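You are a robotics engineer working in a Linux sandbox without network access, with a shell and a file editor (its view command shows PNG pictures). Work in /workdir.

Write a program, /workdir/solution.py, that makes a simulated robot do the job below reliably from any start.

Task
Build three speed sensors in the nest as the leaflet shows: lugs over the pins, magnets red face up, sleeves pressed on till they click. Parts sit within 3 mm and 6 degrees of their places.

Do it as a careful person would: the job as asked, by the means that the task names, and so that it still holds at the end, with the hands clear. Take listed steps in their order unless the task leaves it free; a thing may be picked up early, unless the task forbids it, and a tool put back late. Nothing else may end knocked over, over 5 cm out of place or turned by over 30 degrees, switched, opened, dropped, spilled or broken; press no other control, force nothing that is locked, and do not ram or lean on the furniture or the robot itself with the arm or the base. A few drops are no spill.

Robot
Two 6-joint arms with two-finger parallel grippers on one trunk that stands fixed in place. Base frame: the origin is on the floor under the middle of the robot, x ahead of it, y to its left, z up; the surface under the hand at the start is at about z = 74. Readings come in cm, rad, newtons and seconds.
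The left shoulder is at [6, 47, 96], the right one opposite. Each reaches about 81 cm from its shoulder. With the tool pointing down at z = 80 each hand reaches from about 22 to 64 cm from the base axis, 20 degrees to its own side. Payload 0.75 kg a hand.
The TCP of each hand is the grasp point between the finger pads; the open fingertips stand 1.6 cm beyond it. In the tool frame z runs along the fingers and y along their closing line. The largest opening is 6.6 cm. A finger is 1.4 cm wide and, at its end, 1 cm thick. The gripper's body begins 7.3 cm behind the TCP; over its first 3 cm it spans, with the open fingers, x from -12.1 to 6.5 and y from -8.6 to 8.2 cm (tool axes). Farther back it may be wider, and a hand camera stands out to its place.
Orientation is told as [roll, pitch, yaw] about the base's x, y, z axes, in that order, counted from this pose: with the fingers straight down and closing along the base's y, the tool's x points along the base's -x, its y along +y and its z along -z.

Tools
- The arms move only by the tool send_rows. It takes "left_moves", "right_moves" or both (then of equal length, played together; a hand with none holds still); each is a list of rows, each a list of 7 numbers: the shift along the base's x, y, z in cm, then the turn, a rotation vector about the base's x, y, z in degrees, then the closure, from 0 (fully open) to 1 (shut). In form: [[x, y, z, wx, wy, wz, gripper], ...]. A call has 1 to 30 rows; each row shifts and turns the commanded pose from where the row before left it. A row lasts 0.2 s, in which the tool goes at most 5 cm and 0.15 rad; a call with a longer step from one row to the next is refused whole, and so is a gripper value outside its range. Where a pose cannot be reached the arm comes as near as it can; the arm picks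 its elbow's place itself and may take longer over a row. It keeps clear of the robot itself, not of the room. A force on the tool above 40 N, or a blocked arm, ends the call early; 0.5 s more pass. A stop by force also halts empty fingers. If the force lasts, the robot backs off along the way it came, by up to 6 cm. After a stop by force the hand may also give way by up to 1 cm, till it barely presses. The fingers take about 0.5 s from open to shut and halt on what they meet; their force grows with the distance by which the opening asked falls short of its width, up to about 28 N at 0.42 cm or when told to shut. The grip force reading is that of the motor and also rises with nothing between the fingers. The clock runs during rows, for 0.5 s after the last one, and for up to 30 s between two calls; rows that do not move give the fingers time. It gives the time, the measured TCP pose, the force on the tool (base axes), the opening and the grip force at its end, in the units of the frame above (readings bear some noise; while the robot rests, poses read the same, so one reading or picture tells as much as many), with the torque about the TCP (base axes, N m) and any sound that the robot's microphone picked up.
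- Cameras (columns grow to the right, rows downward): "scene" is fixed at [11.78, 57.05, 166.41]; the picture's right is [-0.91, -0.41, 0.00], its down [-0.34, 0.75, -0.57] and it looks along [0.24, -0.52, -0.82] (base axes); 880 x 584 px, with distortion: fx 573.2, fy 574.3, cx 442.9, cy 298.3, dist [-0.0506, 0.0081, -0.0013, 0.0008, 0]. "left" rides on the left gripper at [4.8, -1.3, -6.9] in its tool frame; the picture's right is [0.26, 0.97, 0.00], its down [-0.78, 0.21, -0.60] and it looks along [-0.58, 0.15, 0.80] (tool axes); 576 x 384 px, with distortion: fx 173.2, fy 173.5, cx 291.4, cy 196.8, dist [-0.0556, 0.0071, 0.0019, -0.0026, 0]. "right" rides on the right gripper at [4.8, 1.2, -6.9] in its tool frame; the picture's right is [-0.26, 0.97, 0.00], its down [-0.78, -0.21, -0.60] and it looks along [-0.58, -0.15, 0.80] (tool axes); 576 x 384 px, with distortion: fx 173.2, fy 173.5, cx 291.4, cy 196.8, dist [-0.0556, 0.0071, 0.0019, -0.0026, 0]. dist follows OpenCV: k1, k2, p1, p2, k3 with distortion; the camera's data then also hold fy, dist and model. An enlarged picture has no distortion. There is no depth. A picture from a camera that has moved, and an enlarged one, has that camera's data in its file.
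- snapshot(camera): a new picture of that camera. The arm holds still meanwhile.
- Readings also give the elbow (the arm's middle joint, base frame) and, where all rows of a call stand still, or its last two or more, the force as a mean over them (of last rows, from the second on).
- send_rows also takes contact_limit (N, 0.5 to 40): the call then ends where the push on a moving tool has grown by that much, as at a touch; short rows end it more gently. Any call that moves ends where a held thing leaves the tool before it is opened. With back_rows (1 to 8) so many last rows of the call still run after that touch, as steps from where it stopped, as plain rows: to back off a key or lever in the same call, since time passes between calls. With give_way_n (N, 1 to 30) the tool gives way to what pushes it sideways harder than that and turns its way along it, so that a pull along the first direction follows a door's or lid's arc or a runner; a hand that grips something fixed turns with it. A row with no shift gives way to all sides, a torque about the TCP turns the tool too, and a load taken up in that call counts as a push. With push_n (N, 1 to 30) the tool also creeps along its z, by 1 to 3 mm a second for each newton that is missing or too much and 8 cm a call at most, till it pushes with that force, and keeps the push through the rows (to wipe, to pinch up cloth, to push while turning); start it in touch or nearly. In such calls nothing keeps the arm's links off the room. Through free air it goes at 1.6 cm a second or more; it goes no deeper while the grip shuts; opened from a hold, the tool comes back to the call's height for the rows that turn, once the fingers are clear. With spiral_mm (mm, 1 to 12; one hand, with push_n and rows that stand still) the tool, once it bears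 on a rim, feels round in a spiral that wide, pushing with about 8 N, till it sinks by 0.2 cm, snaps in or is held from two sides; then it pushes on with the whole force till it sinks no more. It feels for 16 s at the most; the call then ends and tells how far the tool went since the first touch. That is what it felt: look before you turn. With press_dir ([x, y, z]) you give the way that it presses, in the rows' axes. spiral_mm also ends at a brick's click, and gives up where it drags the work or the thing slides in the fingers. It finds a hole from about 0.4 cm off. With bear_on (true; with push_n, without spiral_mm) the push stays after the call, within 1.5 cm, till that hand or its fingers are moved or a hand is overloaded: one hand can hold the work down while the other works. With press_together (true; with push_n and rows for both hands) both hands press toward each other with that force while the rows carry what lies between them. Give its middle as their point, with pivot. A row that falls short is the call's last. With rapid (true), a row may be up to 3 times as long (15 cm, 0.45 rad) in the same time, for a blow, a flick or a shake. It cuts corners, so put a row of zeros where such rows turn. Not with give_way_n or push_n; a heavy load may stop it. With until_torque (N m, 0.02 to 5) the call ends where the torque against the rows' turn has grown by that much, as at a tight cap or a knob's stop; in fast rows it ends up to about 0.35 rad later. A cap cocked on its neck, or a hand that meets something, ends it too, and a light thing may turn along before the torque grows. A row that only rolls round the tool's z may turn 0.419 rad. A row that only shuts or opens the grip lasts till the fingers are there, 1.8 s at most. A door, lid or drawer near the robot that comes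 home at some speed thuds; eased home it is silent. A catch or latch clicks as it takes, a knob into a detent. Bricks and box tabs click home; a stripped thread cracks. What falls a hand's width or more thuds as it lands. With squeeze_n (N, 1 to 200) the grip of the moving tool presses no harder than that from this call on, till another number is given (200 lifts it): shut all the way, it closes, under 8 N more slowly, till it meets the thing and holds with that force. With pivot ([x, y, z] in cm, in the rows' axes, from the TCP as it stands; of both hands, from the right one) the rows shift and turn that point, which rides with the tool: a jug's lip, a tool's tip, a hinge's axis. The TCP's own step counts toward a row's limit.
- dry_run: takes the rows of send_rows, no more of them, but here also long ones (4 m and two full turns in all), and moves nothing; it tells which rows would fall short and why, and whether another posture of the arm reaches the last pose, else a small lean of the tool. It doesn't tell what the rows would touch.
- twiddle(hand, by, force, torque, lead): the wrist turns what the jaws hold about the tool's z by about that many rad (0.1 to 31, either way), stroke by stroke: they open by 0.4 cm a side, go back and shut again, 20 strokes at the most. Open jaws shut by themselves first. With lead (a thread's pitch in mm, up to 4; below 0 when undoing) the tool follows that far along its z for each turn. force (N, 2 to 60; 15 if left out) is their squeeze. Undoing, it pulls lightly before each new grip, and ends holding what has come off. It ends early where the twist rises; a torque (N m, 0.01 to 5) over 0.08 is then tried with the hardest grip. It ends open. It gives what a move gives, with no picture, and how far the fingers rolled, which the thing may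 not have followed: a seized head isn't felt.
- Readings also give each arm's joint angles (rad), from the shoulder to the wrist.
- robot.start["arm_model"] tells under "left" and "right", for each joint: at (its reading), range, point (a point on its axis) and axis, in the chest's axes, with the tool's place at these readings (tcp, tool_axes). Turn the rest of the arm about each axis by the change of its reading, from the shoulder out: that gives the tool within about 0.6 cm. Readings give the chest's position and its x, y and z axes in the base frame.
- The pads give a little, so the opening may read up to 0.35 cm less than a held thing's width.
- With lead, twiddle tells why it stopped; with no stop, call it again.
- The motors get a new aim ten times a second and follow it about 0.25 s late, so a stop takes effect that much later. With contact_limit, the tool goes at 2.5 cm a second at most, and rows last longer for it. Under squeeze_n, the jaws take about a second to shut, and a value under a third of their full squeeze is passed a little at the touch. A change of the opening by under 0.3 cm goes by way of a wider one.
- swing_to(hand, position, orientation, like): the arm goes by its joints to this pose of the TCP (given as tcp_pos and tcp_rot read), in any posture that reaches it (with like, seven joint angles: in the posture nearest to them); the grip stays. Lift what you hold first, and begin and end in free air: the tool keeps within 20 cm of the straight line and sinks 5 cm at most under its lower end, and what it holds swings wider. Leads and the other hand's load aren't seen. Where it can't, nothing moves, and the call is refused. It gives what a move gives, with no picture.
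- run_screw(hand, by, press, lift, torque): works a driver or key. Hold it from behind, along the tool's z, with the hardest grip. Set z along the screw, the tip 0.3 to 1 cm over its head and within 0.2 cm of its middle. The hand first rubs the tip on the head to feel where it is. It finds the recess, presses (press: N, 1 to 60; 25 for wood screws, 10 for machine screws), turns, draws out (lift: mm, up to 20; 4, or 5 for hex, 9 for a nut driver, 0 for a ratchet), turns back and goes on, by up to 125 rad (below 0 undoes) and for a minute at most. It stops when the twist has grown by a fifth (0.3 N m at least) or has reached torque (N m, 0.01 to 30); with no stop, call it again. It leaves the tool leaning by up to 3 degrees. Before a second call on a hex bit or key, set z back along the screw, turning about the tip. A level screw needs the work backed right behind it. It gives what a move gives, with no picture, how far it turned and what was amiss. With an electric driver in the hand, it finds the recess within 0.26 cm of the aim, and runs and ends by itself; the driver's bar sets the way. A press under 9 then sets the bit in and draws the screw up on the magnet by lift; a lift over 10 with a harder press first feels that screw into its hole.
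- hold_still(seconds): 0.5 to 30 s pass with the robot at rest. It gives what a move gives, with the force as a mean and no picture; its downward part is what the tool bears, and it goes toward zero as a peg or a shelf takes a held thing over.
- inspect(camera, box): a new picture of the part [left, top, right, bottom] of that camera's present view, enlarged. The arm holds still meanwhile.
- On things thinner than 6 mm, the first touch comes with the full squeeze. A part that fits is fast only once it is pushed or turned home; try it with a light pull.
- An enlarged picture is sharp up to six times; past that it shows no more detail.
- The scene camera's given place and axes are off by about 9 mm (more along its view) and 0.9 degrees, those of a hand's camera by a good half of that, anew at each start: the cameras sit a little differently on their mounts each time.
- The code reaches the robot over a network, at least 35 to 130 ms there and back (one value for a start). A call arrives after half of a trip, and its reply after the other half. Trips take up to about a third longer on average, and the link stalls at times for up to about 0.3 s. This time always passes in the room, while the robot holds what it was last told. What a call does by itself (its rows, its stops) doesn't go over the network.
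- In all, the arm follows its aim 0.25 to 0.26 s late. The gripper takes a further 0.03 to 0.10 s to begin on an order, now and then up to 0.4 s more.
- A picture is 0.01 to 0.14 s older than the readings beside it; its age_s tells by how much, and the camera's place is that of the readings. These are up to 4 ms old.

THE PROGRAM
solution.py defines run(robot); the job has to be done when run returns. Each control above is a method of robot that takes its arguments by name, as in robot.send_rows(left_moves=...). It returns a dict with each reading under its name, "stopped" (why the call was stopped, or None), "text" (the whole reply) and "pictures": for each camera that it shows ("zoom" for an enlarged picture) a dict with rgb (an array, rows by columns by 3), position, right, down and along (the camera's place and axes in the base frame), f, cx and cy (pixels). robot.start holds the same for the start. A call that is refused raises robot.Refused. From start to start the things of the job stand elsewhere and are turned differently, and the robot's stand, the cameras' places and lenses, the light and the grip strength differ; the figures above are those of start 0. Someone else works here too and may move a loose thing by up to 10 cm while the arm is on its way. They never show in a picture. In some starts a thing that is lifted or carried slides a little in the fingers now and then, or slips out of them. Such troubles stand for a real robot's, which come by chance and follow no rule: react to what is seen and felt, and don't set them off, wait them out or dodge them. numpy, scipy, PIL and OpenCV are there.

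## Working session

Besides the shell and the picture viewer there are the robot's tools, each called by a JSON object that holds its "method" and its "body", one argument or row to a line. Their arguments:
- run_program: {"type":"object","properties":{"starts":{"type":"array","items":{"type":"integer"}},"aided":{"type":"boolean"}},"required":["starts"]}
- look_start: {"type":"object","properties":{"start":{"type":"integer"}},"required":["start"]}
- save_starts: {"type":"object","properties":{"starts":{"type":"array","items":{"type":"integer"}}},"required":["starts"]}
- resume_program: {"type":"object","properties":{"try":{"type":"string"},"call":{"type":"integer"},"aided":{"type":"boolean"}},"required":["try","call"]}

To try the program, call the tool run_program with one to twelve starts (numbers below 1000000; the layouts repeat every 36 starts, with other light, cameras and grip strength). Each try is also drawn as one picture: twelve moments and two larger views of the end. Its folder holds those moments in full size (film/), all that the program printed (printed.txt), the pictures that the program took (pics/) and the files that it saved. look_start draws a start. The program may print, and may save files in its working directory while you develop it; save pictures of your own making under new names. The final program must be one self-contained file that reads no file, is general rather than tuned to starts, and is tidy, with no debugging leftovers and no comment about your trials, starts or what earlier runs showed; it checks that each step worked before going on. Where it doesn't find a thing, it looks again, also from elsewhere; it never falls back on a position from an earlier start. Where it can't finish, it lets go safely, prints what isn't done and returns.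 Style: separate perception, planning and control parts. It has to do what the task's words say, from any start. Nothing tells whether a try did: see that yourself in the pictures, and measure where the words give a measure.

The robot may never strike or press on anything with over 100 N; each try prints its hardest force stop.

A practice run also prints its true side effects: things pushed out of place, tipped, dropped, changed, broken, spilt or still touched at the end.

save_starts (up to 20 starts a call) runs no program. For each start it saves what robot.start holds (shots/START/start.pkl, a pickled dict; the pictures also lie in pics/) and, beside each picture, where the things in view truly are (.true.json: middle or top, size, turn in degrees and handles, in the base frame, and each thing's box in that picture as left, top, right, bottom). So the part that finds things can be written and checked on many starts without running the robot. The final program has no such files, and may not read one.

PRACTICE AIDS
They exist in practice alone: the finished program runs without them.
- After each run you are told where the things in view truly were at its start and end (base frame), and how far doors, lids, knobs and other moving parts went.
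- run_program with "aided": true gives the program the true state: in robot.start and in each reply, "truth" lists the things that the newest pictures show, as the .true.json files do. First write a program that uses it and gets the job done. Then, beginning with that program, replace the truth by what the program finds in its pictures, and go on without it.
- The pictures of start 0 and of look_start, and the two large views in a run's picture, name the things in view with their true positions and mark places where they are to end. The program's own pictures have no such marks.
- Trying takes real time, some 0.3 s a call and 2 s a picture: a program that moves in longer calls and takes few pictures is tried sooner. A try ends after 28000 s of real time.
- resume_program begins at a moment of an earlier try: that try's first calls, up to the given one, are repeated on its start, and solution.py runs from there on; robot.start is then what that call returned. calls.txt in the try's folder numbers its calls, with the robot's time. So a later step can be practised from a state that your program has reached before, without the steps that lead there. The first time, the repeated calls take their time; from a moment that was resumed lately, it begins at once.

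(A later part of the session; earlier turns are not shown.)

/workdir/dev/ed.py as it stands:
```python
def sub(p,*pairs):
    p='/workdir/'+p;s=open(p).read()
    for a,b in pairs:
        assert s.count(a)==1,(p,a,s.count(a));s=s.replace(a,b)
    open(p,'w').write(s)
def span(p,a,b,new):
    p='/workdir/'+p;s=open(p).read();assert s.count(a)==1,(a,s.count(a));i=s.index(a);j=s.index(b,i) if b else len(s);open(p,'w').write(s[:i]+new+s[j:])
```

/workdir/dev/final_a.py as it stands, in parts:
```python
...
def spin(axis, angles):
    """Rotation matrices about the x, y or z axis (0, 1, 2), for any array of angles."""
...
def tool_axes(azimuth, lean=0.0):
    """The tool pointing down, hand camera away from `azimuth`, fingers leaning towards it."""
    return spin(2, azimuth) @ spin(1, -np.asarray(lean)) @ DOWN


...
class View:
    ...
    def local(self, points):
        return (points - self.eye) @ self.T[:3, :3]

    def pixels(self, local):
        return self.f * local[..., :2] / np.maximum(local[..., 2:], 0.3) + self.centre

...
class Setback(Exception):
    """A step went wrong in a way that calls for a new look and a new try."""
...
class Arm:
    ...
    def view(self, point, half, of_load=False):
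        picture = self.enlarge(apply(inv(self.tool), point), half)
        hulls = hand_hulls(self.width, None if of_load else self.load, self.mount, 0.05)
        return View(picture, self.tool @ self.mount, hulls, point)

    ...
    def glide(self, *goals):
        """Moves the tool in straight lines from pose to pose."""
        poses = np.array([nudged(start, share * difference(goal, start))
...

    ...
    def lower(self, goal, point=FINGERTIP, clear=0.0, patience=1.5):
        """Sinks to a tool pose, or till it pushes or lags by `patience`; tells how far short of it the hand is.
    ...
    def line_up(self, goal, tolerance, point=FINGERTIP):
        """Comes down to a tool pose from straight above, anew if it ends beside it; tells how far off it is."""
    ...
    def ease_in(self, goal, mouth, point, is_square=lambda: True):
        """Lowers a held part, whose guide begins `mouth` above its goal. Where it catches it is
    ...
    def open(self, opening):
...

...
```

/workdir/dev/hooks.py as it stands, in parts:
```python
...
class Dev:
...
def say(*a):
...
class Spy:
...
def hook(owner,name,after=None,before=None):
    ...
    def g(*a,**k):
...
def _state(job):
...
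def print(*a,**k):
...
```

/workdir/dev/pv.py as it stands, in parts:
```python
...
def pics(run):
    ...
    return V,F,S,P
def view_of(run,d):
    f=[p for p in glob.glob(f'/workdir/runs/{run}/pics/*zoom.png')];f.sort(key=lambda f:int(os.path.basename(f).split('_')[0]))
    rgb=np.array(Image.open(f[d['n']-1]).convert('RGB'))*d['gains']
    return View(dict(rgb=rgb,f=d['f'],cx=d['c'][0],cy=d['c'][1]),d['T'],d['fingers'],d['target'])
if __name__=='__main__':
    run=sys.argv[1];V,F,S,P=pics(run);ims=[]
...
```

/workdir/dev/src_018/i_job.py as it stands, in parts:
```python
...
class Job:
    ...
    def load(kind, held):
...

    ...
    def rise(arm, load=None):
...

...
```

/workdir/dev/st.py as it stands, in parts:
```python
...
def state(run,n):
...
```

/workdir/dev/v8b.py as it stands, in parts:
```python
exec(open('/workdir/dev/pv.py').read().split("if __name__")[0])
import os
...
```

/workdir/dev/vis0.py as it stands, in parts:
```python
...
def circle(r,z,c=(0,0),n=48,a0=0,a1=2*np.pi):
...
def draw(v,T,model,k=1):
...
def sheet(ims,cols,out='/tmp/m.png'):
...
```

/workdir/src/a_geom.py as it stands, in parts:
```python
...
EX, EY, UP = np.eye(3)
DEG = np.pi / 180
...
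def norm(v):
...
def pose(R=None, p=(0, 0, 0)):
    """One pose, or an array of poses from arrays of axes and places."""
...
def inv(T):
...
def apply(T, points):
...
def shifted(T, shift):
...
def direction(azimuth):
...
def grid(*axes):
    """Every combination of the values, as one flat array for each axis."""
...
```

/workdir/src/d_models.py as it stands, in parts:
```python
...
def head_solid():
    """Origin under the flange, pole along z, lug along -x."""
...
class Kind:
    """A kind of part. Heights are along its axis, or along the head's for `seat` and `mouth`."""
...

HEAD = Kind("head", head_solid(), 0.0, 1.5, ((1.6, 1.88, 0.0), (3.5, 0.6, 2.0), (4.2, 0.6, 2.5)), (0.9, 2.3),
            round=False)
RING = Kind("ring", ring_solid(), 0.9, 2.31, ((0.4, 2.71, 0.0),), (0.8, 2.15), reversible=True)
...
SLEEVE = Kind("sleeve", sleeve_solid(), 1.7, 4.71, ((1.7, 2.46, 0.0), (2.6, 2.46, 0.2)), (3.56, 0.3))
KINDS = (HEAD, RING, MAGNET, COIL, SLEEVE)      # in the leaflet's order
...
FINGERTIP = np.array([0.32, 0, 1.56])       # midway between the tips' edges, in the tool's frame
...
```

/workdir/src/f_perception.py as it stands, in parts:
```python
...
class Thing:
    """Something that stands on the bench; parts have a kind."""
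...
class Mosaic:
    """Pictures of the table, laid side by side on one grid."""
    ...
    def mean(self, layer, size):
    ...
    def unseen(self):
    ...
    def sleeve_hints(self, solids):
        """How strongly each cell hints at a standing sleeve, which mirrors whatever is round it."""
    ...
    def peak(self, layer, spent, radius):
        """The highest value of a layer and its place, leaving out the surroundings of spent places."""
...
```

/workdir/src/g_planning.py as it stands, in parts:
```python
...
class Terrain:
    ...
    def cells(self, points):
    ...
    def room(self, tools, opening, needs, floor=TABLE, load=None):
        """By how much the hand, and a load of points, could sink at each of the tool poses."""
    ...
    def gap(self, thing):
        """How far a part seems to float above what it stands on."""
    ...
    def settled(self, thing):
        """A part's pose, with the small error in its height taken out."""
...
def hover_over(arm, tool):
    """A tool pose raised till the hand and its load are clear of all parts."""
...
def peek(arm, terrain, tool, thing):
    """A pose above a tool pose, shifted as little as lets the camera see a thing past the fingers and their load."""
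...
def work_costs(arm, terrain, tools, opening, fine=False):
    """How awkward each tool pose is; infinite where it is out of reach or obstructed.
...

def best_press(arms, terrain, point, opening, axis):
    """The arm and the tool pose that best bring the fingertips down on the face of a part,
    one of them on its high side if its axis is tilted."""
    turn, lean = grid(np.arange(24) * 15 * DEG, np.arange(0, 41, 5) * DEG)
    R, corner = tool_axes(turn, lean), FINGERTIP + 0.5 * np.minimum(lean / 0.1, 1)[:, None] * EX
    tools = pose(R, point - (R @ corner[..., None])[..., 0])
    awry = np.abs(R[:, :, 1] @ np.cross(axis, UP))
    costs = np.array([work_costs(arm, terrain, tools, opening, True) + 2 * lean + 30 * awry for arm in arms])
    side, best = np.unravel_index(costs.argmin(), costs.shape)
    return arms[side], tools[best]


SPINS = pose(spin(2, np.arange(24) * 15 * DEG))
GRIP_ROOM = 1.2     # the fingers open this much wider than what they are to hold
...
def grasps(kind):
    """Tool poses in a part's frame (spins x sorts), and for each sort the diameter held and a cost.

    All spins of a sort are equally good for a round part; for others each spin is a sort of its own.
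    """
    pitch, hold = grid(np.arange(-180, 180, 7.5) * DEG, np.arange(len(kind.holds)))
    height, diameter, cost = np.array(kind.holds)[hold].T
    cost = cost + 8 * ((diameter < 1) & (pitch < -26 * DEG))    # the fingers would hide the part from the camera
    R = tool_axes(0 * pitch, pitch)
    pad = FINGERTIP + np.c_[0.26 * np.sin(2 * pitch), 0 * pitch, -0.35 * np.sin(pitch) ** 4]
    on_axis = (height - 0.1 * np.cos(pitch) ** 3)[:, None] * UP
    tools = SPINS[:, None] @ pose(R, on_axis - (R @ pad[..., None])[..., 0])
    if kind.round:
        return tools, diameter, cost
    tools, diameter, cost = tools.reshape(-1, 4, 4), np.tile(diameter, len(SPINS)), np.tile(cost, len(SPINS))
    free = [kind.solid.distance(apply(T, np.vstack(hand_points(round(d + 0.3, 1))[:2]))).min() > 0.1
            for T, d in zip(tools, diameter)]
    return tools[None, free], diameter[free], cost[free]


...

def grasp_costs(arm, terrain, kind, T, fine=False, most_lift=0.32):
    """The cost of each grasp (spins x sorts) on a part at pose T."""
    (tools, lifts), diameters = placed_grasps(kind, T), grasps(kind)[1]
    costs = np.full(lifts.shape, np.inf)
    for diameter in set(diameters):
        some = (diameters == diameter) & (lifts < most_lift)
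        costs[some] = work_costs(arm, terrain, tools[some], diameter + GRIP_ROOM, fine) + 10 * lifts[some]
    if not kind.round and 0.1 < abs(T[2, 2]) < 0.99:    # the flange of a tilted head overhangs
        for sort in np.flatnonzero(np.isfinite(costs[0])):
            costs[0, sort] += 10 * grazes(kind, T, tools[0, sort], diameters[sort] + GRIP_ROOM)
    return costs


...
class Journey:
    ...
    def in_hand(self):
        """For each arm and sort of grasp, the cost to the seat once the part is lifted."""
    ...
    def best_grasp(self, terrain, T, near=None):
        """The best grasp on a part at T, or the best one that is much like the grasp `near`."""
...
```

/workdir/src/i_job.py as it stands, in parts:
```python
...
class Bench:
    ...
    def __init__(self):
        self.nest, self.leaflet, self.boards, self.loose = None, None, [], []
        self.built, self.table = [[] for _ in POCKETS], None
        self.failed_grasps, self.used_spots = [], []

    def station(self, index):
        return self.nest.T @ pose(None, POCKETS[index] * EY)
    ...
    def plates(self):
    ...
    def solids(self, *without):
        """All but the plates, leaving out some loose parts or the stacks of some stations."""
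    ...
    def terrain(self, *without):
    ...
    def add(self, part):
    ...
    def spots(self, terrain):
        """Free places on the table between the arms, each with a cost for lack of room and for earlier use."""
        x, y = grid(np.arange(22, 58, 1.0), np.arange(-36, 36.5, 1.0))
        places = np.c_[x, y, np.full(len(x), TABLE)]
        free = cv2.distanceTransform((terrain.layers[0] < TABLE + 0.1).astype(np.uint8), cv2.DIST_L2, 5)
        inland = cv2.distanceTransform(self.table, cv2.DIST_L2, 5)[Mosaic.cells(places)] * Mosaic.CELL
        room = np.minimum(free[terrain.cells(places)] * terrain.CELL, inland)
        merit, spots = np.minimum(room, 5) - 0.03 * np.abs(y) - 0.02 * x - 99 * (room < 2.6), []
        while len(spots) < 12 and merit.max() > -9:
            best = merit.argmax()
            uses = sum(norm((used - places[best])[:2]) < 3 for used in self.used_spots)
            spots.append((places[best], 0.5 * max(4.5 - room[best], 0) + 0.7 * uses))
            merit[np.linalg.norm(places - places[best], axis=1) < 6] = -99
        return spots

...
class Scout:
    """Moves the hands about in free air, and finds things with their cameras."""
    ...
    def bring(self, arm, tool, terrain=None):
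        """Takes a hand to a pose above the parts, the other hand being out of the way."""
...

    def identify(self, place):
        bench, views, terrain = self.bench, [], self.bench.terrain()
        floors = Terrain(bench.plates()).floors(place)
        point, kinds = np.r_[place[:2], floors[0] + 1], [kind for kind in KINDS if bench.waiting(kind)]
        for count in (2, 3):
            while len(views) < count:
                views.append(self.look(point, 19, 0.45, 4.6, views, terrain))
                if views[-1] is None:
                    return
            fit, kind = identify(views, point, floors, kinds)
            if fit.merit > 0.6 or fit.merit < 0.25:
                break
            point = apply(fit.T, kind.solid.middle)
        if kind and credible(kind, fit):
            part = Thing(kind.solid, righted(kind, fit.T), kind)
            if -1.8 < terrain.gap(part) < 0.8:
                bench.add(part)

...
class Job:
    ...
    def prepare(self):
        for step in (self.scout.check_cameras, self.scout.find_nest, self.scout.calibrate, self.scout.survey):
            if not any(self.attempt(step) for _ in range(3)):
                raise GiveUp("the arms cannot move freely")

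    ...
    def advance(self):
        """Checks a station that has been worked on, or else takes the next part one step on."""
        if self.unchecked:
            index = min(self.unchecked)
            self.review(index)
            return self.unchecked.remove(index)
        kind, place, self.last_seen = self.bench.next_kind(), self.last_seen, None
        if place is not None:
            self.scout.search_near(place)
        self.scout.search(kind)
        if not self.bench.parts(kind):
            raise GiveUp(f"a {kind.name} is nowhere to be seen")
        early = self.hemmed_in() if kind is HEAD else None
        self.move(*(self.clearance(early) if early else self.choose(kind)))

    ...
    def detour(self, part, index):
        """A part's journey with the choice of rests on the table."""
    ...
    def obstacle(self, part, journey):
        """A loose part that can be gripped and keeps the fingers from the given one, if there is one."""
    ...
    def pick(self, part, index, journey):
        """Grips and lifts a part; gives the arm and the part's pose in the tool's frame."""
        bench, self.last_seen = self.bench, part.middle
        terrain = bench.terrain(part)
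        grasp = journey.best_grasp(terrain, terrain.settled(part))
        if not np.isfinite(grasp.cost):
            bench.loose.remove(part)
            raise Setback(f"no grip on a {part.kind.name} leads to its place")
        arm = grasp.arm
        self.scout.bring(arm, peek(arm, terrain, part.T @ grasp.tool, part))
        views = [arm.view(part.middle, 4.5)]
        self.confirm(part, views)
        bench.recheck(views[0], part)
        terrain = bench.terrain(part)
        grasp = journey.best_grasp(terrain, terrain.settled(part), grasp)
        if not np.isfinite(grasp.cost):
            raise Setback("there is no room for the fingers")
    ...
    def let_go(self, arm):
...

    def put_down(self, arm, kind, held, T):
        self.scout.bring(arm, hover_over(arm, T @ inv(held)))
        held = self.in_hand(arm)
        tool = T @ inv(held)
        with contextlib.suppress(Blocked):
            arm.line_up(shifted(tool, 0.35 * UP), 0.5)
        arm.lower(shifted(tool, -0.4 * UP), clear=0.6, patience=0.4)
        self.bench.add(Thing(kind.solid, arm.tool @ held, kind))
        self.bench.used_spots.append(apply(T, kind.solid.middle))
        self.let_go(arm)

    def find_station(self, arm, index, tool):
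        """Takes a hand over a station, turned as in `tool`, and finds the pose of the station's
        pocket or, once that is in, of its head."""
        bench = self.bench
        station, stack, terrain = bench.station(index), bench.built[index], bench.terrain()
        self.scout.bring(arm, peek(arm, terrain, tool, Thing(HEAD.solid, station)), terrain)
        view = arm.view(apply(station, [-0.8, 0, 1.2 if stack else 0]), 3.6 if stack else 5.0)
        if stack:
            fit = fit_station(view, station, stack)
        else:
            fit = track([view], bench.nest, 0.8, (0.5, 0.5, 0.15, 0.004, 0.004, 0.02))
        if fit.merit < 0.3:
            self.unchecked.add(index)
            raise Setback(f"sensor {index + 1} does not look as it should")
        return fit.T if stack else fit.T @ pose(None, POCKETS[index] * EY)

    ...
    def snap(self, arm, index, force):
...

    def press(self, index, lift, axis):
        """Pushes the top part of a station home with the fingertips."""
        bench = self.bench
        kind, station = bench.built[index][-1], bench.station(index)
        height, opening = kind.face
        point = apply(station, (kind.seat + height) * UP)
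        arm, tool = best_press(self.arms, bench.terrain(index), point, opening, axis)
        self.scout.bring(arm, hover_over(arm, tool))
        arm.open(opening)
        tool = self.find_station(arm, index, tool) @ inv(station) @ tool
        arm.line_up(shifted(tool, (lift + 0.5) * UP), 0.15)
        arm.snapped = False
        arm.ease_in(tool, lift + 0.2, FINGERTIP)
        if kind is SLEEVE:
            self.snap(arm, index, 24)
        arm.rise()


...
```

```bash
cd /workdir && export OMP_NUM_THREADS=1 && grep -n "def tool_axes" -A8 src/*.py | cut -d- -f3- ; grep -n "self.middle\|self.half" src/c_solid.py | head -4; cp -r src dev/src_034 && python3 - <<'E'
exec(open('dev/ed.py').read())
sub('src/d_models.py',("""HEAD = Kind("head", head_solid(), 0.0, 1.5, ((1.6, 1.88, 0.0), (3.5, 0.6, 2.0), (4.2, 0.6, 2.5)), (0.9, 2.3),
            round=False)""","""LAST_RESORT = 30.0      # the cost of a hold that only serves to get a part out of a corner
HEAD = Kind("head", head_solid(), 0.0, 1.5,
            ((1.6, 1.88, 0.0), (3.5, 0.6, 2.0), (4.2, 0.6, 2.5), (-0.9, 1.3, LAST_RESORT)), (0.9, 2.3), round=False)"""))
sub('src/g_planning.py',("""    if kind.round:
        return tools, diameter, cost
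    tools, diameter, cost = tools.reshape""","""    if kind.round:      # these can also be held by their ends
        R = spin(0, np.array([-90, 90]) * DEG)
        by_ends = SPINS[:, None] @ pose(R, kind.solid.middle - R @ (FINGERTIP - 0.35 * UP))
        return np.hstack([tools, by_ends]), np.r_[diameter, [2 * kind.solid.half[2]] * 2], np.r_[cost, [LAST_RESORT] * 2]
    tools, diameter, cost = tools.reshape"""))
E
cat > dev/v17.py <<'E'
exec(open('/workdir/dev/st.py').read())
import os
for k in KINDS: t,d,c=grasps(k);print(k.name,t.shape,sorted(set(d.round(2))),(c>=30).sum())
run='034_start41';ns=sorted(int(x[5:-4]) for x in os.listdir(f'/workdir/runs/{run}') if x.startswith('state'));print(ns)
V,F,S=pickle.load(open(f'/workdir/runs/{run}/log.pkl','rb'))
job=state(run,ns[-1]);b=job.bench;b.failed_grasps=[];b.used_spots=[]
for n in (32,33,35,37):
    part=Thing(HEAD.solid,F[n]['T'],HEAD);b.loose=[t for t in b.loose if t.kind is not HEAD]+[part]
    t=time.time();j=job.detour(part,0);ter=b.terrain(part);T=ter.settled(part);g=j.best_grasp(ter,T)
    print(T[2,:3],ter.gap(part),g.cost,g.arm.side,g.diameter,(T@g.tool)[:3,2],(T@g.tool)[:3,1],job.obstacle(part,j),time.time()-t)
E
python3 dev/v17.py
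(python3 dev/v16.py 60 head ring magnet > /tmp/a.txt 2>&1 & python3 dev/v16.py 60 coil sleeve > /tmp/b.txt 2>&1; wait); cat /tmp/a.txt /tmp/b.txt
```

```text
src/b_kin.py:28:def tool_axes(azimuth, lean=0.0):
    """The tool pointing down, hand camera away from `azimuth`, fingers leaning towards it."""
    return spin(2, azimuth) @ spin(1, -np.asarray(lean)) @ DOWN


def forward(shoulder, q):
    """Tool poses for joint angles q (..., 6)."""
    upper = spin(2, q[..., 0]) @ spin(1, q[..., 1])
    fore = upper @ spin(1, q[..., 2] - np.pi / 2)
61:        self.middle, self.half = (low + high) / 2, (high - low) / 2
62:        self.radius = float(np.linalg.norm(self.creases[:, :3] - self.middle, axis=1).max())
113:        T = pose(R, np.r_[place[:2], 0] - R @ self.middle)
head (1, 2054, 4, 4) [np.float64(0.6), np.float64(1.3), np.float64(1.88)] 46
ring (24, 50, 4, 4) [np.float64(0.8), np.float64(2.71)] 2
magnet (24, 50, 4, 4) [np.float64(0.8), np.float64(1.7)] 2
coil (24, 50, 4, 4) [np.float64(1.6), np.float64(1.64)] 2
sleeve (24, 98, 4, 4) [np.float64(2.46), np.float64(3.56)] 2
[175, 210, 249, 283, 285, 294, 303, 313, 323, 331, 341, 351]
[-0.621 -0.784  0.001] -0.7359605996009518 inf left 0.6 [0.819 0.004 0.574] [ 0.548  0.291 -0.784] None 9.023366451263428
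[-0.617 -0.787  0.   ] -0.5906867860081587 inf left 0.6 [0.821 0.005 0.57 ] [ 0.545  0.291 -0.787] None 9.959491729736328
[-0.617 -0.787 -0.002] -0.5761220427932461 inf left 0.6 [0.822 0.005 0.569] [ 0.543  0.293 -0.787] None 11.211741924285889
[-0.618 -0.786 -0.001] -0.5660037525682848 inf left 0.6 [0.821 0.005 0.57 ] [ 0.544  0.293 -0.786] None 10.362459659576416
head flank -0.0 side none 1% median 13.4
head flank -0.0 top none 0% median 7.6
head pole -0.28 side none 1% median 15.7
head pole -0.28 top none 0% median 15.2
ring up 1.0 side none 0% median 0.9
ring up 1.0 top none 0% median 0.6
magnet up 1.0 side none 6% median 2.0
magnet up 1.0 top none 0% median 0.8
magnet lying 0.0 side none 16% median 15.3
magnet lying 0.0 top none 0% median 10.8
coil up 1.0 side none 0% median 1.3
coil up 1.0 top none 0% median 0.4
coil lying 0.0 side none 11% median 8.5
coil lying 0.0 top none 0% median 8.5
sleeve up 1.0 side none 0% median 0.8
sleeve up 1.0 top none 0% median 0.3
sleeve lying 0.0 side none 0% median 10.8
sleeve lying 0.0 top none 0% median 9.5
```

```bash
cd /workdir && cp dev/src_034/*.py src/ && for r in runs/03[0-4]_start*; do awk '/ stop \(/{rest=($0~/False/)} /MOVE/{rest=0} /lowered/&&rest{for(i=1;i<NF;i++) if($i=="left") print $(i+1)}' $r/log.txt; done | sort -n | awk '{a[NR]=$1} END{print NR; for(i=1;i<=NR;i+=int(NR/12)) printf "%s ",a[i]; print ""; for(i=NR-9;i<=NR;i++) printf "%s ",a[i]; print ""}'; sed -n 1,72p dev/hooks.py; sed -n 83,120p dev/hooks.py
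```

```text
59
0.03 0.25 0.30 0.34 0.36 0.38 0.40 0.44 0.45 0.46 0.46 0.48 0.52 0.55 0.90 
0.52 0.53 0.54 0.55 0.56 0.61 0.62 0.90 2.26 3.78 


# ---------------- development hooks ----------------
import pickle,sys,time,traceback,os
np.set_printoptions(precision=2,suppress=True,linewidth=200)
class Dev:
    calls=0;clock=0;pics=0;views=[];fits=[];steps=[];log=None;truth=None;job=None
def say(*a):
    print(f'[{Dev.calls} {Dev.clock:.0f}s]',*a,file=Dev.log,flush=True)
class Spy:
    def __init__(s,robot): s.r=robot;s.start=robot.start;s.Refused=robot.Refused
    def __getattr__(s,name):
        def call(**kw):
            r=getattr(s.r,name)(**kw);Dev.calls+=1;Dev.clock=r.get('clock',Dev.clock);Dev.pics+=len(r['pictures'])
            if r.get('truth'): Dev.truth=r['truth']
            if name!='inspect':
                Dev.steps.append((Dev.calls,kw,{k:v for k,v in r.items() if k not in('pictures','text','truth')}))
                extra=[l for l in r['text'].split('\n') if any(w in l.lower() for w in('sound','click','thud','hear','short'))]
                if r['stopped'] or extra: say('   !!',r['stopped'],extra)
            return r
        return call
def short(T,solid=None):
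    p=T[:3,3] if solid is None else apply(T,solid.middle)
    return f'{p} tilt {angle(T[:3,2],UP)/DEG:.1f} yaw {heading(T[:3,0])/DEG:.0f}'
def hook(owner,name,after=None,before=None):
    f=owner[name] if isinstance(owner,dict) else getattr(owner,name)
    def g(*a,**k):
        if before: before(*a,**k)
        r=f(*a,**k)
        if after: after(r,*a,**k)
        return r
    if isinstance(owner,dict): owner[name]=g
    else: setattr(owner,name,g)
def _view(v,arm,point,half,**k):
    v.n=Dev.pics;Dev.views.append(dict(n=v.n,call=Dev.calls,side=arm.side,T=v.T,f=v.f,c=v.centre,fingers=v.fingers,target=point,gains=arm.gains,mount=arm.mount,width=arm.width,by=sys._getframe(2).f_code.co_name))
def _name(solid): return next((k.name for k in KINDS if k.solid.creases is solid.creases),'nest' if solid is NEST else 'other')
def _fit(tag,views,solid,fit,T0=None):
    Dev.fits.append(dict(tag=tag,views=[v.n for v in views],solid=_name(solid),bodies=solid.bodies,T=fit.T,T0=T0,edges=fit.edges,colour=fit.colour,count=fit.count,call=Dev.calls))
    d='' if T0 is None else f'moved {apply(fit.T,solid.middle)-apply(T0,solid.middle)} {difference(fit.T,T0)[3:]/DEG}'
    say(f'  #{len(Dev.fits)-1} {tag} {_name(solid)} e{fit.edges:.2f} c{fit.colour:.2f} n{fit.count}',short(fit.T,solid) if T0 is None else d)
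G=globals()
hook(Arm,'view',_view)
hook(G,'identify',lambda r,views,place,*a:_fit('identify',views,r[1].solid,r[0]) if r[1] else say('  identify nothing',place))
hook(G,'track',lambda r,views,thing,*a:_fit(sys._getframe(2).f_code.co_name,views,thing.solid,r,thing.T))
hook(G,'fit_held',lambda r,view,kind,tool,held,o:_fit('held',[view],kind.solid,r or Fit(tool@held),tool@held))
hook(G,'fit_mount',lambda r,p,o,m:say('mount',None if r is None else difference(r,m)*[1,1,1,57,57,57]))
hook(G,'fit_nest',lambda r,v,g,rad:r is None and say('nest missed',v.n))
hook(G,'fit_leaflet',lambda r,v:say('leaflet',None if r is None else short(r)))
hook(Mosaic,'boards',lambda r,*a:say('boards',[short(b.T) for b in r]))
hook(Scout,'calibrate',lambda r,s:say('nest',short(s.bench.nest.T),[(a.calibration.offsets*1e3).round() for a in s.arms]))
hook(Journey,'best_stop',lambda r,j,arm,held,o:say('  stop',r and (short(r[0]),bool(r[1]))))
def _rt(a,v): o=direction(a.q[0]);return (10*np.array([v@o,v@np.cross(UP,o)])).round(1)
def _lower(r,a,g,point=FINGERTIP,clear=0,patience=1):
    say(f'  {"lowered" if clear else "lined"}: left {r:.2f} rt {_rt(a,a.offset(g,point))} turn {(difference(a.tool,g)[3:]/DEG).round(1)} Fz {a.reply[a.side+"_wrist_force"][2]}',*Dev.trace);Dev.trace=[]
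hook(Arm,'lower',_lower)
Dev.trace=[]
hook(Arm,'sink',None,lambda a,d,m,p:Dev.trace.append(_rt(a,m) if m.any() else f'z{apply(a.tool,p)[2]:.2f}'))
hook(Arm,'close',lambda r,a:say('  closed',a.width,a.reply[a.side+'_finger_force']))
hook(Arm,'bear',lambda r,a,F,*x,**k:F>0 and say('  bear',round(F),apply(a.tool,FINGERTIP),a.reply[a.side+'_wrist_force']))
hook(G,'fit_top',lambda r,v,head,stack:_fit('top',[v],stack[-1].solid,r,head@pose(None,stack[-1].seat*UP)))
hook(Scout,'gauge',lambda r,s,i:say('  gauge',i,r and round(r[1],2)))
def _grasp(r,j,terrain,T,near=None):
    if sys._getframe(2).f_code.co_name=='pick':
        W=T@r.tool;say(f'  grasp {r.arm.side} cost {r.cost:.1f} d {r.diameter} lean {np.arcsin(-W[2,0])/DEG:.0f} az {heading(W[:3,1])/DEG-90:.0f} q {inverse(r.arm.shoulder,W)}')
hook(Journey,'best_grasp',_grasp)
hook(Job,'move',None,lambda j,part,index,jo:say('MOVE',part.kind.name,short(part.T,part.solid),'to',index,'stops',len(jo.stops)))
def _state(job):
    kind=job.bench.next_kind()
    if job.unchecked or not kind: return
    robots=[a.robot for a in job.arms]
    for a in job.arms: a.robot=None
    pickle.dump(dict(arms=[{k:(v.__dict__ if k=='calibration' else v) for k,v in a.__dict__.items()} for a in job.arms],active=job.scout.active and job.scout.active.side,
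def restore(job,path):
    S=pickle.load(open(path,'rb'));b=job.bench
    for a,d in zip(job.arms,S['arms']):
        a.calibration.__dict__.update(d['calibration']);a.__dict__.update({k:v for k,v in d.items() if k not in('robot','calibration')})
        if a.side==S['active']: job.scout.active=a
    b.nest=Thing(NEST,S['nest']);b.leaflet=None if S['leaflet'] is None else Thing(LEAFLET,S['leaflet']);b.boards=[Thing(BOARDS[i],T) for i,T in S['boards']]
    b.loose=[Thing(KINDS[i].solid,T,KINDS[i]) for i,T in S['loose']];b.built=[[KINDS[i] for i in k] for k in S['built']];b.table=S['table'];job.last_seen=S['last'];job.snapped=S.get('snapped',set())
_print=print
def _tb(r,*a):
    pass
def print(*a,**k):
    _print(*a,**k)
    if 'file' not in k: say('>>',*a)
    if a and a[0]=='Not finished:': say(traceback.format_exc())
_run=run
def run(robot):
    Dev.log=open('log.txt','w');t0=time.process_time()
    if RESUME:
        Dev.calls=RESUME[1];Job.prepare=lambda j:restore(j,f'/workdir/runs/{RESUME[0]}/state{RESUME[1]}.pkl')
        if 'left' not in robot.start['pictures']:
            st=pickle.load(open('/workdir/shots/0/start.pkl','rb'));robot.start.update({k:v for k,v in st.items() if k not in robot.start or k=='pictures'})
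    try: _run(Spy(robot))
    except Exception: say(traceback.format_exc());_print(traceback.format_exc()[-600:])
    say('END cpu',round(time.process_time()-t0));pickle.dump((Dev.views,Dev.fits,Dev.steps),open('log.pkl','wb'))
```

```bash
cd /workdir && grep -l "lowered: left \(2.26\|0.90\)" runs/03[0-4]_start*/log.txt | while read f; do r=$(basename $(dirname $f)); awk '/ stop \(/{rest=($0~/False/)} /MOVE/{rest=0} /lowered: left (2.26|0.90)/&&rest{print FILENAME,NR}' $f; done | while read f n; do echo == $f; sed -n "$((n-7)),$((n+6))p" $f | grep -v "STATE\|recheck" | sed 's/  */ /g' | cut -c1-150; done
```

```text
== runs/030_start48/log.txt
[243 543s] lined: left -0.06 rt [0.2 1.1] turn [-0.2 0.1 -0.1] Fz 4.0 [-1.9 -0.1] [-0.9 0.1] [-0.7 -0.3] [-0.5 -0.8]
[244 544s] closed 1.74 20.3
[246 547s] #28 held head e0.00 c0.00 n0 moved [0. 0. 0.] [0. 0. 0.]
[246 547s] stop ('[34.18 0. 75.5 ] tilt 0.0 yaw -180', False)
[248 552s] #29 held head e0.00 c0.00 n0 moved [0. 0. 0.] [0. 0. 0.]
[252 558s] lined: left 2.10 rt [3.6 3. ] turn [ 0. -0.7 1. ] Fz 14.6 [3. 2.] [3.2 1.9] [2.9 2. ]
[257 564s] lined: left 1.54 rt [3.1 1.4] turn [-0.2 -0.6 0.2] Fz 13.5 [ 2. -2.1] [2.1 0.4] [3.2 1.2] [3. 1.6]
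[258 565s] lowered: left 2.26 rt [3.1 0.9] turn [-0.3 -0.6 0.3] Fz 17.1 [3.1 1.4]
[261 570s] MOVE head [35.2 -0.24 79.07] tilt 0.6 yaw -180 to 0 stops 1
[261 570s] grasp right cost 0.3 d 1.88 lean -1 az -210 q [ 1.04 0.86 1.08 -0.01 1.2 -1.58]
[265 584s] #30 confirm head e0.29 c0.62 n208 moved [-0.98 0. -0.05] [ 1.56 -1.5 -1.24]
[265 584s] >> Setback: a head is not where it was seen
== runs/030_start83/log.txt
[354 814s] #45 confirm head e0.82 c0.63 n386 moved [-0.02 0.02 0.03] [-0.14 -0.03 -0.05]
[360 822s] lined: left -0.01 rt [-0. 0.] turn [-0.3 0.2 -0.1] Fz 5.8 [-0.5 1.5] [-1. -0.1] [-0.6 -0.1] [ 1. -0.1] [ 0.6 -0.2]
[361 824s] closed 0.47 31.4
[363 827s] #46 held head e0.39 c1.00 n66 moved [-0.18 -0.2 -0.09] [0.42 0.49 1.53]
[363 827s] stop ('[ 50.57 -11.31 75.69] tilt 106.7 yaw 173', False)
[365 834s] #47 held head e0.42 c0.88 n72 moved [-0.27 1.07 0.41] [-5.96 3.3 1.91]
[375 848s] lined: left 0.15 rt [ 2.4 -0.2] turn [ 0.9 -0.6 -0.4] Fz 16.9 [-0.8 -1. ] [-0.3 0.5] [-0.7 0.1] [-0.3 0.4] [-0.7 -0.3] [-0.7 -0.1] [-0.4 -0
[376 849s] lowered: left 0.90 rt [ 2.4 -0.2] turn [ 1.2 -1. -0.4] Fz 18.6 [ 2.4 -0.2]
[379 854s] MOVE head [ 51.2 -12.92 75.53] tilt 108.0 yaw 173 to 0 stops 289
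[379 854s] grasp right cost 15.7 d 0.6 lean -33 az -102 q [0.46 0.77 1.56 0.86 0.63 1.58]
[382 873s] #48 confirm head e0.27 c0.70 n243 moved [ 0.74 0.03 -0.06] [-2.47 -1.06 -0.92]
[382 873s] >> Setback: a head is not where it was seen
```

```bash
cd /workdir && export OMP_NUM_THREADS=1 && python3 - <<'E'
exec(open('dev/ed.py').read())
# --- planning
sub('src/g_planning.py',
("""def grasp_costs(arm, terrain, kind, T, fine=False, most_lift=0.32):""","""def grasp_costs(arm, terrain, kind, T, fine=False, most_lift=0.32):"""))
span('src/g_planning.py','def best_press(','SPINS = pose(','''def best_press(arms, terrain, points, opening, axis):
    """The arm and the tool pose that best bring the fingertips down on the first of some points and on to
    the others, one fingertip on the high side of a part whose axis is tilted; None if there is no room."""
    turn, lean = grid(np.arange(24) * 15 * DEG, np.arange(0, 41, 5) * DEG)
    R, corner = tool_axes(turn, lean), FINGERTIP + 0.5 * np.minimum(lean / 0.1, 1)[:, None] * EX
    tools = [pose(R, point - (R @ corner[..., None])[..., 0]) for point in points]
    awry = np.abs(R[:, :, 1] @ np.cross(axis, UP))
    costs = np.array([sum(work_costs(arm, terrain, some, opening, True) for some in tools) + 2 * lean + 30 * awry
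                      for arm in arms])
    side, best = np.unravel_index(costs.argmin(), costs.shape)
    return (arms[side], tools[0][best]) if np.isfinite(costs.min()) else None


def way_out(terrain, part):
    """The top of a part, and the short level shift that best takes it clear of its neighbours."""
    points = apply(part.T, part.solid.surface)
    top, floor = points[points[:, 2] > points[:, 2].max() - 0.08].mean(0), points[:, 2].min()

    def crowding(way):
        places = points[::7] + np.multiply.outer((0.3, 0.6, 1), way)[:, None]
        return sum(np.mean(np.abs(terrain.height(places, margin) - floor) > 0.5) for margin in range(5))

    return top, min((2.2 * direction(turn) for turn in np.arange(0, 360, 15) * DEG), key=crowding)


''')
# --- job
sub('src/i_job.py',
("        self.failed_grasps, self.used_spots = [], []\n",
 "        self.failed_grasps, self.used_spots = [], []\n        self.doubts = []        # places that were thought to be free, but seem not to be\n"),
("        room = np.minimum(free[terrain.cells(places)] * terrain.CELL, inland)\n",
 "        room = np.min([free[terrain.cells(places)] * terrain.CELL, inland,\n"
 "                       *(np.linalg.norm(places - doubt, axis=1) - 3 for doubt in self.doubts)], 0)\n"),
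("""    def identify(self, place):
        bench, views""","""    def intruder(self, view):
        \"\"\"The place of something unknown close to what a view is aimed at; None if there is nothing.\"\"\"
        bench, mosaic, region = self.bench, Mosaic([view]), self.region() > 0
        hints = np.maximum(mosaic.hints(bench.plates(), bench.solids(), region), mosaic.sleeve_hints(bench.solids()))
        near = np.linalg.norm((Mosaic.places() - view.target)[..., :2], axis=-1) < 4.5
        worth, place = mosaic.peak(hints * near * region, [], 0)
        return place if worth > 0.3 else None

    def identify(self, place):
        bench, views"""),
("for _ in range(3)):\n            print(\"The hand","for _ in range(5)):\n            print(\"The hand"),
("""            return self.unchecked.remove(index)
""","""            return self.unchecked.remove(index)
        if self.bench.doubts:
            return self.scout.identify(self.bench.doubts.pop())
"""),
('''"""Checks a station that has been worked on, or else takes the next part one step on."""''',
 '''"""Looks at a station that has been worked on or at a place in doubt, or else takes the next part on."""'''),
("""        if not np.isfinite(grasp.cost):
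            bench.loose.remove(part)
            raise Setback(f"no grip on a {part.kind.name} leads to its place")
""","""        if grasp.cost > 40:
            bench.loose.remove(part)
            self.drag(part, terrain)
            raise Setback(f"there was no grip on a {part.kind.name}")
"""),
)
span('src/i_job.py','    def put_down(','    def find_station(','''    def put_down(self, arm, kind, held, T):
        """Sets the carried part down at a rest, unless that looks or feels taken and there are others to try."""
        bench, terrain, rest = self.bench, self.bench.terrain(), Thing(kind.solid, T)
        self.scout.bring(arm, peek(arm, terrain, T @ inv(held), rest), terrain)
        doubt = self.scout.intruder(arm.view(rest.middle, 6))
        if doubt is None or len(bench.doubts) > 2:
            held = self.in_hand(arm)
            tool = T @ inv(held)
            with contextlib.suppress(Blocked):
                arm.line_up(shifted(tool, 0.35 * UP), 0.5)
            if arm.lower(shifted(tool, -0.4 * UP), clear=0.6, patience=0.4) < 1.1 or len(bench.doubts) > 2:
                bench.add(Thing(kind.solid, arm.tool @ held, kind))
                bench.used_spots.append(rest.middle)
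                return self.let_go(arm)
        bench.doubts.append(rest.middle if doubt is None else doubt)
        raise Setback(f"the place for setting down the {kind.name} is not free")

''')
span('src/i_job.py','    def press(','def run(robot)','''    def reach_for(self, terrain, points, opening, axis=UP):
        """Takes fingertips over the first of some points; gives the arm and the tool pose that touches it."""
        plan = best_press(self.arms, terrain, points, opening, axis)
        if plan is None:
            raise Setback("there is no room for the fingers")
        arm, tool = plan
        self.scout.bring(arm, hover_over(arm, tool))
        arm.open(opening)
        return plan

    def drag(self, part, terrain):
        """Draws a part out of a corner, with the fingertips resting on its top."""
        top, way = way_out(terrain, part)
        arm, tool = self.reach_for(terrain, (top, top + way), 0.3)
        if arm.line_up(shifted(tool, 0.4 * UP), 0.2) < 0.35:
            arm.lower(shifted(tool, -0.4 * UP), clear=0.8, patience=0.3)
            arm.glide(shifted(tool, -0.4 * UP), shifted(tool, way - 0.4 * UP))
        arm.rise()

    def press(self, index, lift, axis):
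        """Pushes the top part of a station home with the fingertips."""
        bench = self.bench
        kind, station = bench.built[index][-1], bench.station(index)
        height, opening = kind.face
        arm, tool = self.reach_for(bench.terrain(index), [apply(station, (kind.seat + height) * UP)], opening, axis)
        tool = self.find_station(arm, index, tool) @ inv(station) @ tool
        arm.line_up(shifted(tool, (lift + 0.5) * UP), 0.15)
        arm.snapped = False
        arm.ease_in(tool, lift + 0.2, FINGERTIP)
        if kind is SLEEVE:
            self.snap(arm, index, 24)
        arm.rise()


''')
s=open('dev/hooks.py').read()
s=s.replace("def _state(job):","hook(Scout,'intruder',lambda r,s,v:say('  intruder',r,'pic',v.n,'worth',round(float(Dev.peak),2)))\nhook(Mosaic,'peak',lambda r,*a:setattr(Dev,'peak',r[0]))\nhook(G,'way_out',lambda r,*a:say('DRAG',*r))\ndef _state(job):")
open('dev/hooks.py','w').write(s)
E
grep -n "def grazes" src/g_planning.py; ./mk.py dev 034_start41 249; python3 dev/lint.py | head
```

```text
230:def grazes(kind, T, tool, opening):
undefined set()
unused ['_tb']
long [2304, 2321, 2322, 2324, 2326, 2329, 2336, 2340, 2345, 2350, 2352, 2361, 2362, 2363, 2375, 2377, 2378, 2392]
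```

{"method": "resume_program", "body": {
  "try": "034_start41",
  "call": 249
}}

```text
start 41: the program ran to its end; ended at 1401 s after 629 calls; force stops 0; side effects: none; picture: runs/035_start41/film.png
truly, at the start (base frame, cm): sensor head middle [53.5, 15.0, 77.2], turned 35.0 degrees; seal ring middle [27.4, -31.7, 74.4], turned 115.0 degrees; ring magnet middle [38.8, 46.9, 74.4], turned -74.0 degrees; copper coil middle [50.4, -11.5, 74.8], turned 18.0 degrees; sensor head middle [53.6, -2.5, 77.2], turned 93.0 degrees; seal ring middle [57.3, 3.1, 74.4], turned 5.0 degrees; ring magnet middle [37.6, 20.2, 75.2], turned 96.0 degrees; copper coil middle [31.4, 8.1, 74.8], turned -52.0 degrees; sensor head middle [30.3, 42.9, 77.2], turned 5.0 degrees; seal ring middle [65.3, -15.9, 74.4], turned 26.0 degrees; ring magnet middle [63.6, 38.6, 74.4], turned -129.0 degrees; copper coil middle [57.9, -24.7, 74.8], turned -140.0 degrees; sensor sleeve middle [46.1, -40.5, 75.8], turned -108.0 degrees; sensor sleeve middle [27.3, -25.0, 75.8], turned -23.0 degrees; sensor sleeve middle [31.3, -7.2, 75.8], turned 34.0 degrees; coil kit board middle [39.5, -25.5, 74.6], turned -90.0 degrees
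truly, at the end (base frame, cm): sensor head middle [40.5, 2.0, 78.1], turned -90.0 degrees; seal ring middle [41.2, -5.5, 77.7], turned 126.0 degrees; ring magnet middle [41.3, 9.5, 79.1], turned -117.0 degrees; sensor head middle [40.4, -5.5, 78.1], turned -90.0 degrees; seal ring middle [41.3, 9.5, 77.7], turned 20.0 degrees; ring magnet middle [41.2, -5.5, 79.1], turned 20.0 degrees; copper coil middle [41.4, 9.4, 80.3], turned -36.0 degrees; sensor head middle [40.5, 9.5, 78.2], turned -90.0 degrees; seal ring middle [41.2, 2.0, 77.7], turned 27.0 degrees; sensor sleeve middle [41.3, 2.0, 79.9], turned -18.0 degrees; sensor sleeve middle [41.3, -5.5, 79.9], turned -24.0 degrees; sensor sleeve middle [41.3, 9.5, 79.9], turned 50.0 degrees; head kit board middle [37.6, 28.6, 75.2], turned -90.0 degrees; coil kit board middle [39.5, -25.5, 74.6], turned -90.0 degrees
Setback: the place for setting down the head is not free
Setback: a ring is not where it was seen
Setback: the fingers do not get to the ring
Sensor 1 is built.
Sensor 2 is built.
Sensor 3 is built.
```

```bash
cd /workdir && export OMP_NUM_THREADS=1; ./lg 035_start41 249 470 'recheck\|STATE\|held\|grasp\|top \|fit_station' | cut -c1-150; grep intruder runs/035_start41/log.txt; python3 dev/pv.py 035_start41 $(grep intruder runs/035_start41/log.txt | sed 's/^\[\([0-9]*\).*/\1/')
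```

```text
249 MOVE head [54.37 -2.24 77.21] tilt 0.0 yaw -177 to 0 stops 145
252 #0 confirm head e0.88 c0.98 n228 moved [0. 0.01 0.15] [-0.11 -0.23 0.18]
256 #1 confirm head e0.87 c0.98 n455 moved [0.01 0.02 0.01] [-0.03 -0.25 -0.01]
261 lined: left -0.02 rt [0.4 -0.] turn [-0.1 0.3 0.1] Fz 3.8 [-0.8 0.5] [0. 0.9] [-0.7 0.6] [0.5 -0.4]
262 closed 1.76 24.9
267 intruder [28. -4. 74.] pic 4 worth 0.45
267 >> Setback: the place for setting down the head is not free
269 intruder None pic 5 worth 0.22
276 lined: left 0.02 rt [-0.8 0.1] turn [-0.2 0.2 -0.1] Fz 4.5 [0.1 -1.1] [0. -0.3] [-0.1 -0.6] [-0.1 -0.4] [-0.1 0.8]
278 lowered: left 0.45 rt [1. -0.6] turn [0.4 -0.2 0.2] Fz 9.0 [-0.8 0.1] z76.97
285 #4 identify sleeve e0.51 c1.00 n237 [31.35 -6.88 75.52] tilt 35.8 yaw -164
287 #5 identify sleeve e0.76 c1.00 n318 [32.07 -7.04 75.8] tilt 0.3 yaw 0
287 MOVE head [31.09 3.08 77.24] tilt 0.5 yaw 150 to 0 stops 1
289 #6 confirm head e0.93 c0.90 n211 moved [-0.05 0.1 0.04] [-0.5 0.2 0.37]
293 #8 confirm head e0.92 c0.87 n422 moved [-0.01 -0.02 -0.02] [-0.12 -0.02 0.01]
299 lined: left 0.02 rt [0.4 0.2] turn [-0.1 0.2 -0.4] Fz 4.4 [-0.9 -0.1] [-1. 0.] [0.7 0.4] [0.3 0.5] [0.2 0.4]
300 closed 1.76 25.8
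305 #10 find_station nest e0.79 c1.00 n101 moved [-0.01 0.04 0.] [0.01 -0.04 0.12]
312 lined: left -0.06 rt [-1. 0.3] turn [-0.5 0.4 -0.2] Fz 4.0 [0.4 0.8] [-0.1 -0.] [-0.1 -0.1] [-0.5 0.2] [-0.2 0.2]
319 lowered: left 0.14 rt [-0.4 -0.4] turn [0.1 0. -0.4] Fz 8.7 [-1. 0.3] [0.3 0.] z75.98 z75.78 z75.41 z75.13 z74.99
325 gauge 0 -0.04
325 MOVE ring [28.05 -31.58 74.37] tilt 0.0 yaw 0 to 0 stops 2
327 #13 confirm ring e0.91 c1.00 n184 moved [0.03 0.08 -0.03] [0.02 -0.65 -0.]
331 #15 confirm ring e0.89 c1.00 n367 moved [-0.01 -0.02 0.08] [-0.04 -0.35 -0.]
337 lined: left -0.09 rt [-0.2 0.4] turn [-0.2 0.5 0.3] Fz 3.5 [-0.3 -0.1] [-1.3 0.2] [0.5 -0.1] [0.1 0.5] [-0.1 0.6]
338 closed 2.57 24.4
348 lined: left 0.07 rt [-1.2 -0.] turn [-0.6 0.2 -0.1] Fz 4.5 [-0.7 -0.9] [-0.9 -0.5] [0.1 -0.] [0.3 0.1]
353 lowered: left 0.49 rt [0.9 -0.4] turn [0.2 -0.5 -0.] Fz 8.8 [-1.2 -0.] [-1.5 -0.] z78.36 z77.99 z77.85
354 bear 3 [42.14 -5.21 77.67] [6.5, 7.8, 6.8]
359 lowered: left 0.10 rt [0.3 -0.9] turn [0.3 -0.7 -0.1] Fz 11.0 z77.43 z77.38 z77.38
365 gauge 0 0.01
365 MOVE ring [58.15 3.34 74.43] tilt 0.0 yaw 0 to 2 stops 2
368 #22 confirm ring e0.00 c0.00 n195 moved [-0.8 -0.9 0.] [0. -0. -0.]
368 >> Setback: a ring is not where it was seen
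376 #23 identify ring e0.90 c1.00 n390 [55.34 8.16 74.47] tilt 0.3 yaw -0
376 MOVE ring [55.34 8.16 74.47] tilt 0.0 yaw 0 to 2 stops 2
378 #24 confirm ring e0.91 c1.00 n186 moved [0. 0.02 -0.05] [-0.15 -0.24 -0.01]
382 #25 confirm ring e0.87 c1.00 n379 moved [-0. 0. 0.05] [0.02 -0.16 0.]
388 lined: left -0.06 rt [-0. -0.3] turn [0.2 0.2 -0.2] Fz 3.4 [-0.8 -0.2] [-0.9 -0.8] [0. -0.4] [-0.4 -0.5] [0.4 -0.3]
389 closed 2.55 25.1
399 lined: left -0.12 rt [-1.3 -0.] turn [0.4 0.6 0.5] Fz 4.2 [-0.4 0.2] [-0.9 -0.3] [1.2 0.8] [-0.2 0.1]
405 lined: left 0.06 rt [0.1 0.5] turn [-0.1 -0.2 0.3] Fz 4.7 [0.4 -1.] [-0.8 0.6] [-0.5 1.5] [-0.3 -0.5] [-0.5 -0.4]
412 lowered: left 0.12 rt [0.6 0.1] turn [-0.1 -0.2 -0.] Fz 9.9 [0.1 0.5] z78.60 z78.36 z77.95 z77.50 z77.36 z77.35
418 gauge 2 -0.02
418 MOVE ring [66.25 -15.62 74.63] tilt 0.0 yaw -0 to 1 stops 2
422 #31 confirm ring e0.91 c1.00 n197 moved [-0.11 0.02 -0.01] [0.27 -0.29 0.01]
426 #32 confirm ring e0.88 c1.00 n386 moved [-0. -0.04 0.02] [-0.17 -0.23 -0.04]
433 lined: left 0.34 rt [2.2 -1.4] turn [0.1 -0.5 0.1] Fz 12.7 [-0.6 0.3] [-0.1 -0.] [-0.5 0.4] [-1.6 0.3] [1.9 -1.1] [2.3 -1.2]
443 lined: left 0.54 rt [1.6 -0.8] turn [0.5 -1.2 0.3] Fz 3.3 [0.8 2.9] [1. 0.8] [1.1 -0.1] [2.3 -1.1] [1.7 0.3] [-0.4 0.7] [1.1 0.4] [1.1 -0.4] [0.8 
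443 >> Setback: the fingers do not get to the ring
453 #33 identify ring e0.85 c1.00 n389 [66.23 -15.62 74.63] tilt 0.7 yaw 0
453 MOVE ring [66.23 -15.62 74.63] tilt 0.0 yaw 0 to 1 stops 2
455 #34 confirm ring e0.83 c1.00 n195 moved [-0.1 -0.06 -0.07] [-0.2 -0.34 0.01]
459 #35 confirm ring e0.68 c1.00 n388 moved [-0.02 0. 0.03] [-0.39 -0.78 0.02]
465 lined: left -0.00 rt [-0.6 -0.3] turn [-0.4 0.4 -0.3] Fz 6.0 [-1.5 -0.1] [-1.4 0.9] [-0.2 -0.5] [0.7 0.6] [-0.5 -1.]
466 closed 2.62 24.7
[267 552s]   intruder [28. -4. 74.] pic 4 worth 0.45
[269 563s]   intruder None pic 5 worth 0.22
```

View /tmp/m.png

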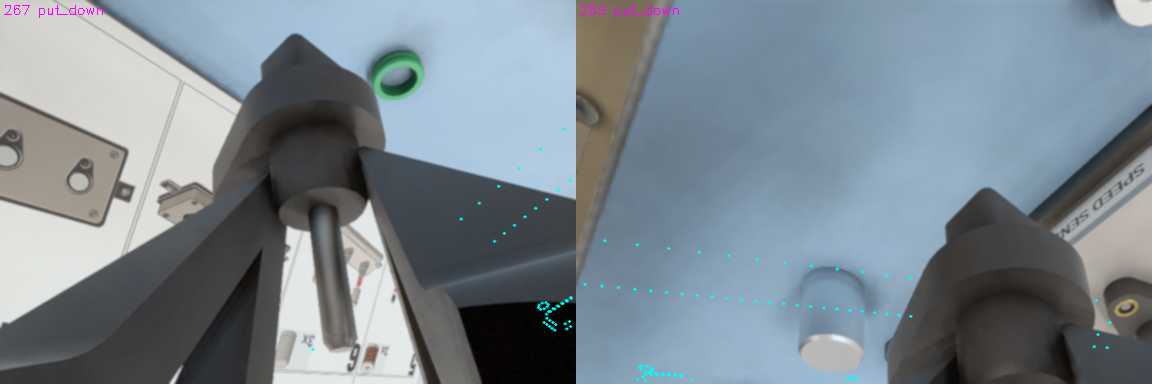

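```bash
cd /workdir && export OMP_NUM_THREADS=1; ls runs/035_start41/pics | head -5; ls runs/035_start41/pics | grep -c zoom; python3 - <<'E'
import re
s=open('/workdir/dev/pv.py').read()
s=s.replace("rgb=np.array(Image.open(f[d['n']-1])","off=len(f)-pics(run)[0][-1]['n'] if run not in OFF else OFF[run];OFF[run]=off\n    rgb=np.array(Image.open(f[d['n']-1+off])").replace("def view_of","OFF={}\ndef view_of")
open('/workdir/dev/pv.py','w').write(s)
E
cat > dev/v18.py <<'E'
exec(open('/workdir/dev/pv.py').read().split("if __name__")[0])
ims=[]
for run in [a for a in sys.argv[1:] if '_' in a]:
  V,F,S,P=pics(run);ns=sorted(int(f[5:-4]) for f in os.listdir(f'/workdir/runs/{run}') if f.startswith('state'))
  for d in V:
    if d['by']!='put_down': continue
    b=state(run,max([n for n in ns if n<=d['call']] or ns[:1])).bench;v=view_of(run,d);sc=Scout.__new__(Scout);sc.bench=b
    m=Mosaic([v]);reg=sc.region()>0;near=np.linalg.norm((Mosaic.places()-v.target)[...,:2],axis=-1)<4.5
    A=m.hints(b.plates(),b.solids(),reg)*near*reg;B=m.sleeve_hints(b.solids())*near*reg
    print(run,d['call'],v.target.round(1),[(round(float(w),2),p[:2]) for w,p in (m.peak(A,[],0),m.peak(B,[],0))],'seen',round(1-m.unseen()[near].mean(),2),sc.intruder(v))
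    im=None
    for t in b.plates()+b.solids(): im=draw(v,t.solid,t.T,im=im,col=(0,255,255))
    for p in v.pixels(v.local(np.array([[*v.target[:2],74]])+4.5*np.array([direction(a) for a in np.arange(0,6.28,0.2)]))): cv2.circle(im,tuple(int(x) for x in p),2,(255,255,0),-1)
    for L,c in ((A,(255,0,0)),(B,(255,0,255))):
        w,p=m.peak(L,[],0)
        if w>0.2: cv2.circle(im,tuple(int(x) for x in v.pixels(v.local(p+0.6*UP))),9,c,2)
    cv2.putText(im,f"{run} {d['call']}",(3,14),0,.45,(255,0,255),1);ims.append(im)
sheet(ims[:12],min(3,len(ims)))
E
python3 dev/v18.py 035_start41
```

```text
289_zoom.json
289_zoom.png
293_zoom.json
293_zoom.png
297_zoom.json
220
035_start41 267 [30.   0.  77.2] [(0.45, array([28., -4.])), (0.0, array([-12., -96.]))] seen 0.83 [28. -4. 74.]
035_start41 269 [31.   3.  77.2] [(0.22, array([32.8,  3.6])), (0.0, array([-12., -96.]))] seen 0.87 None
```

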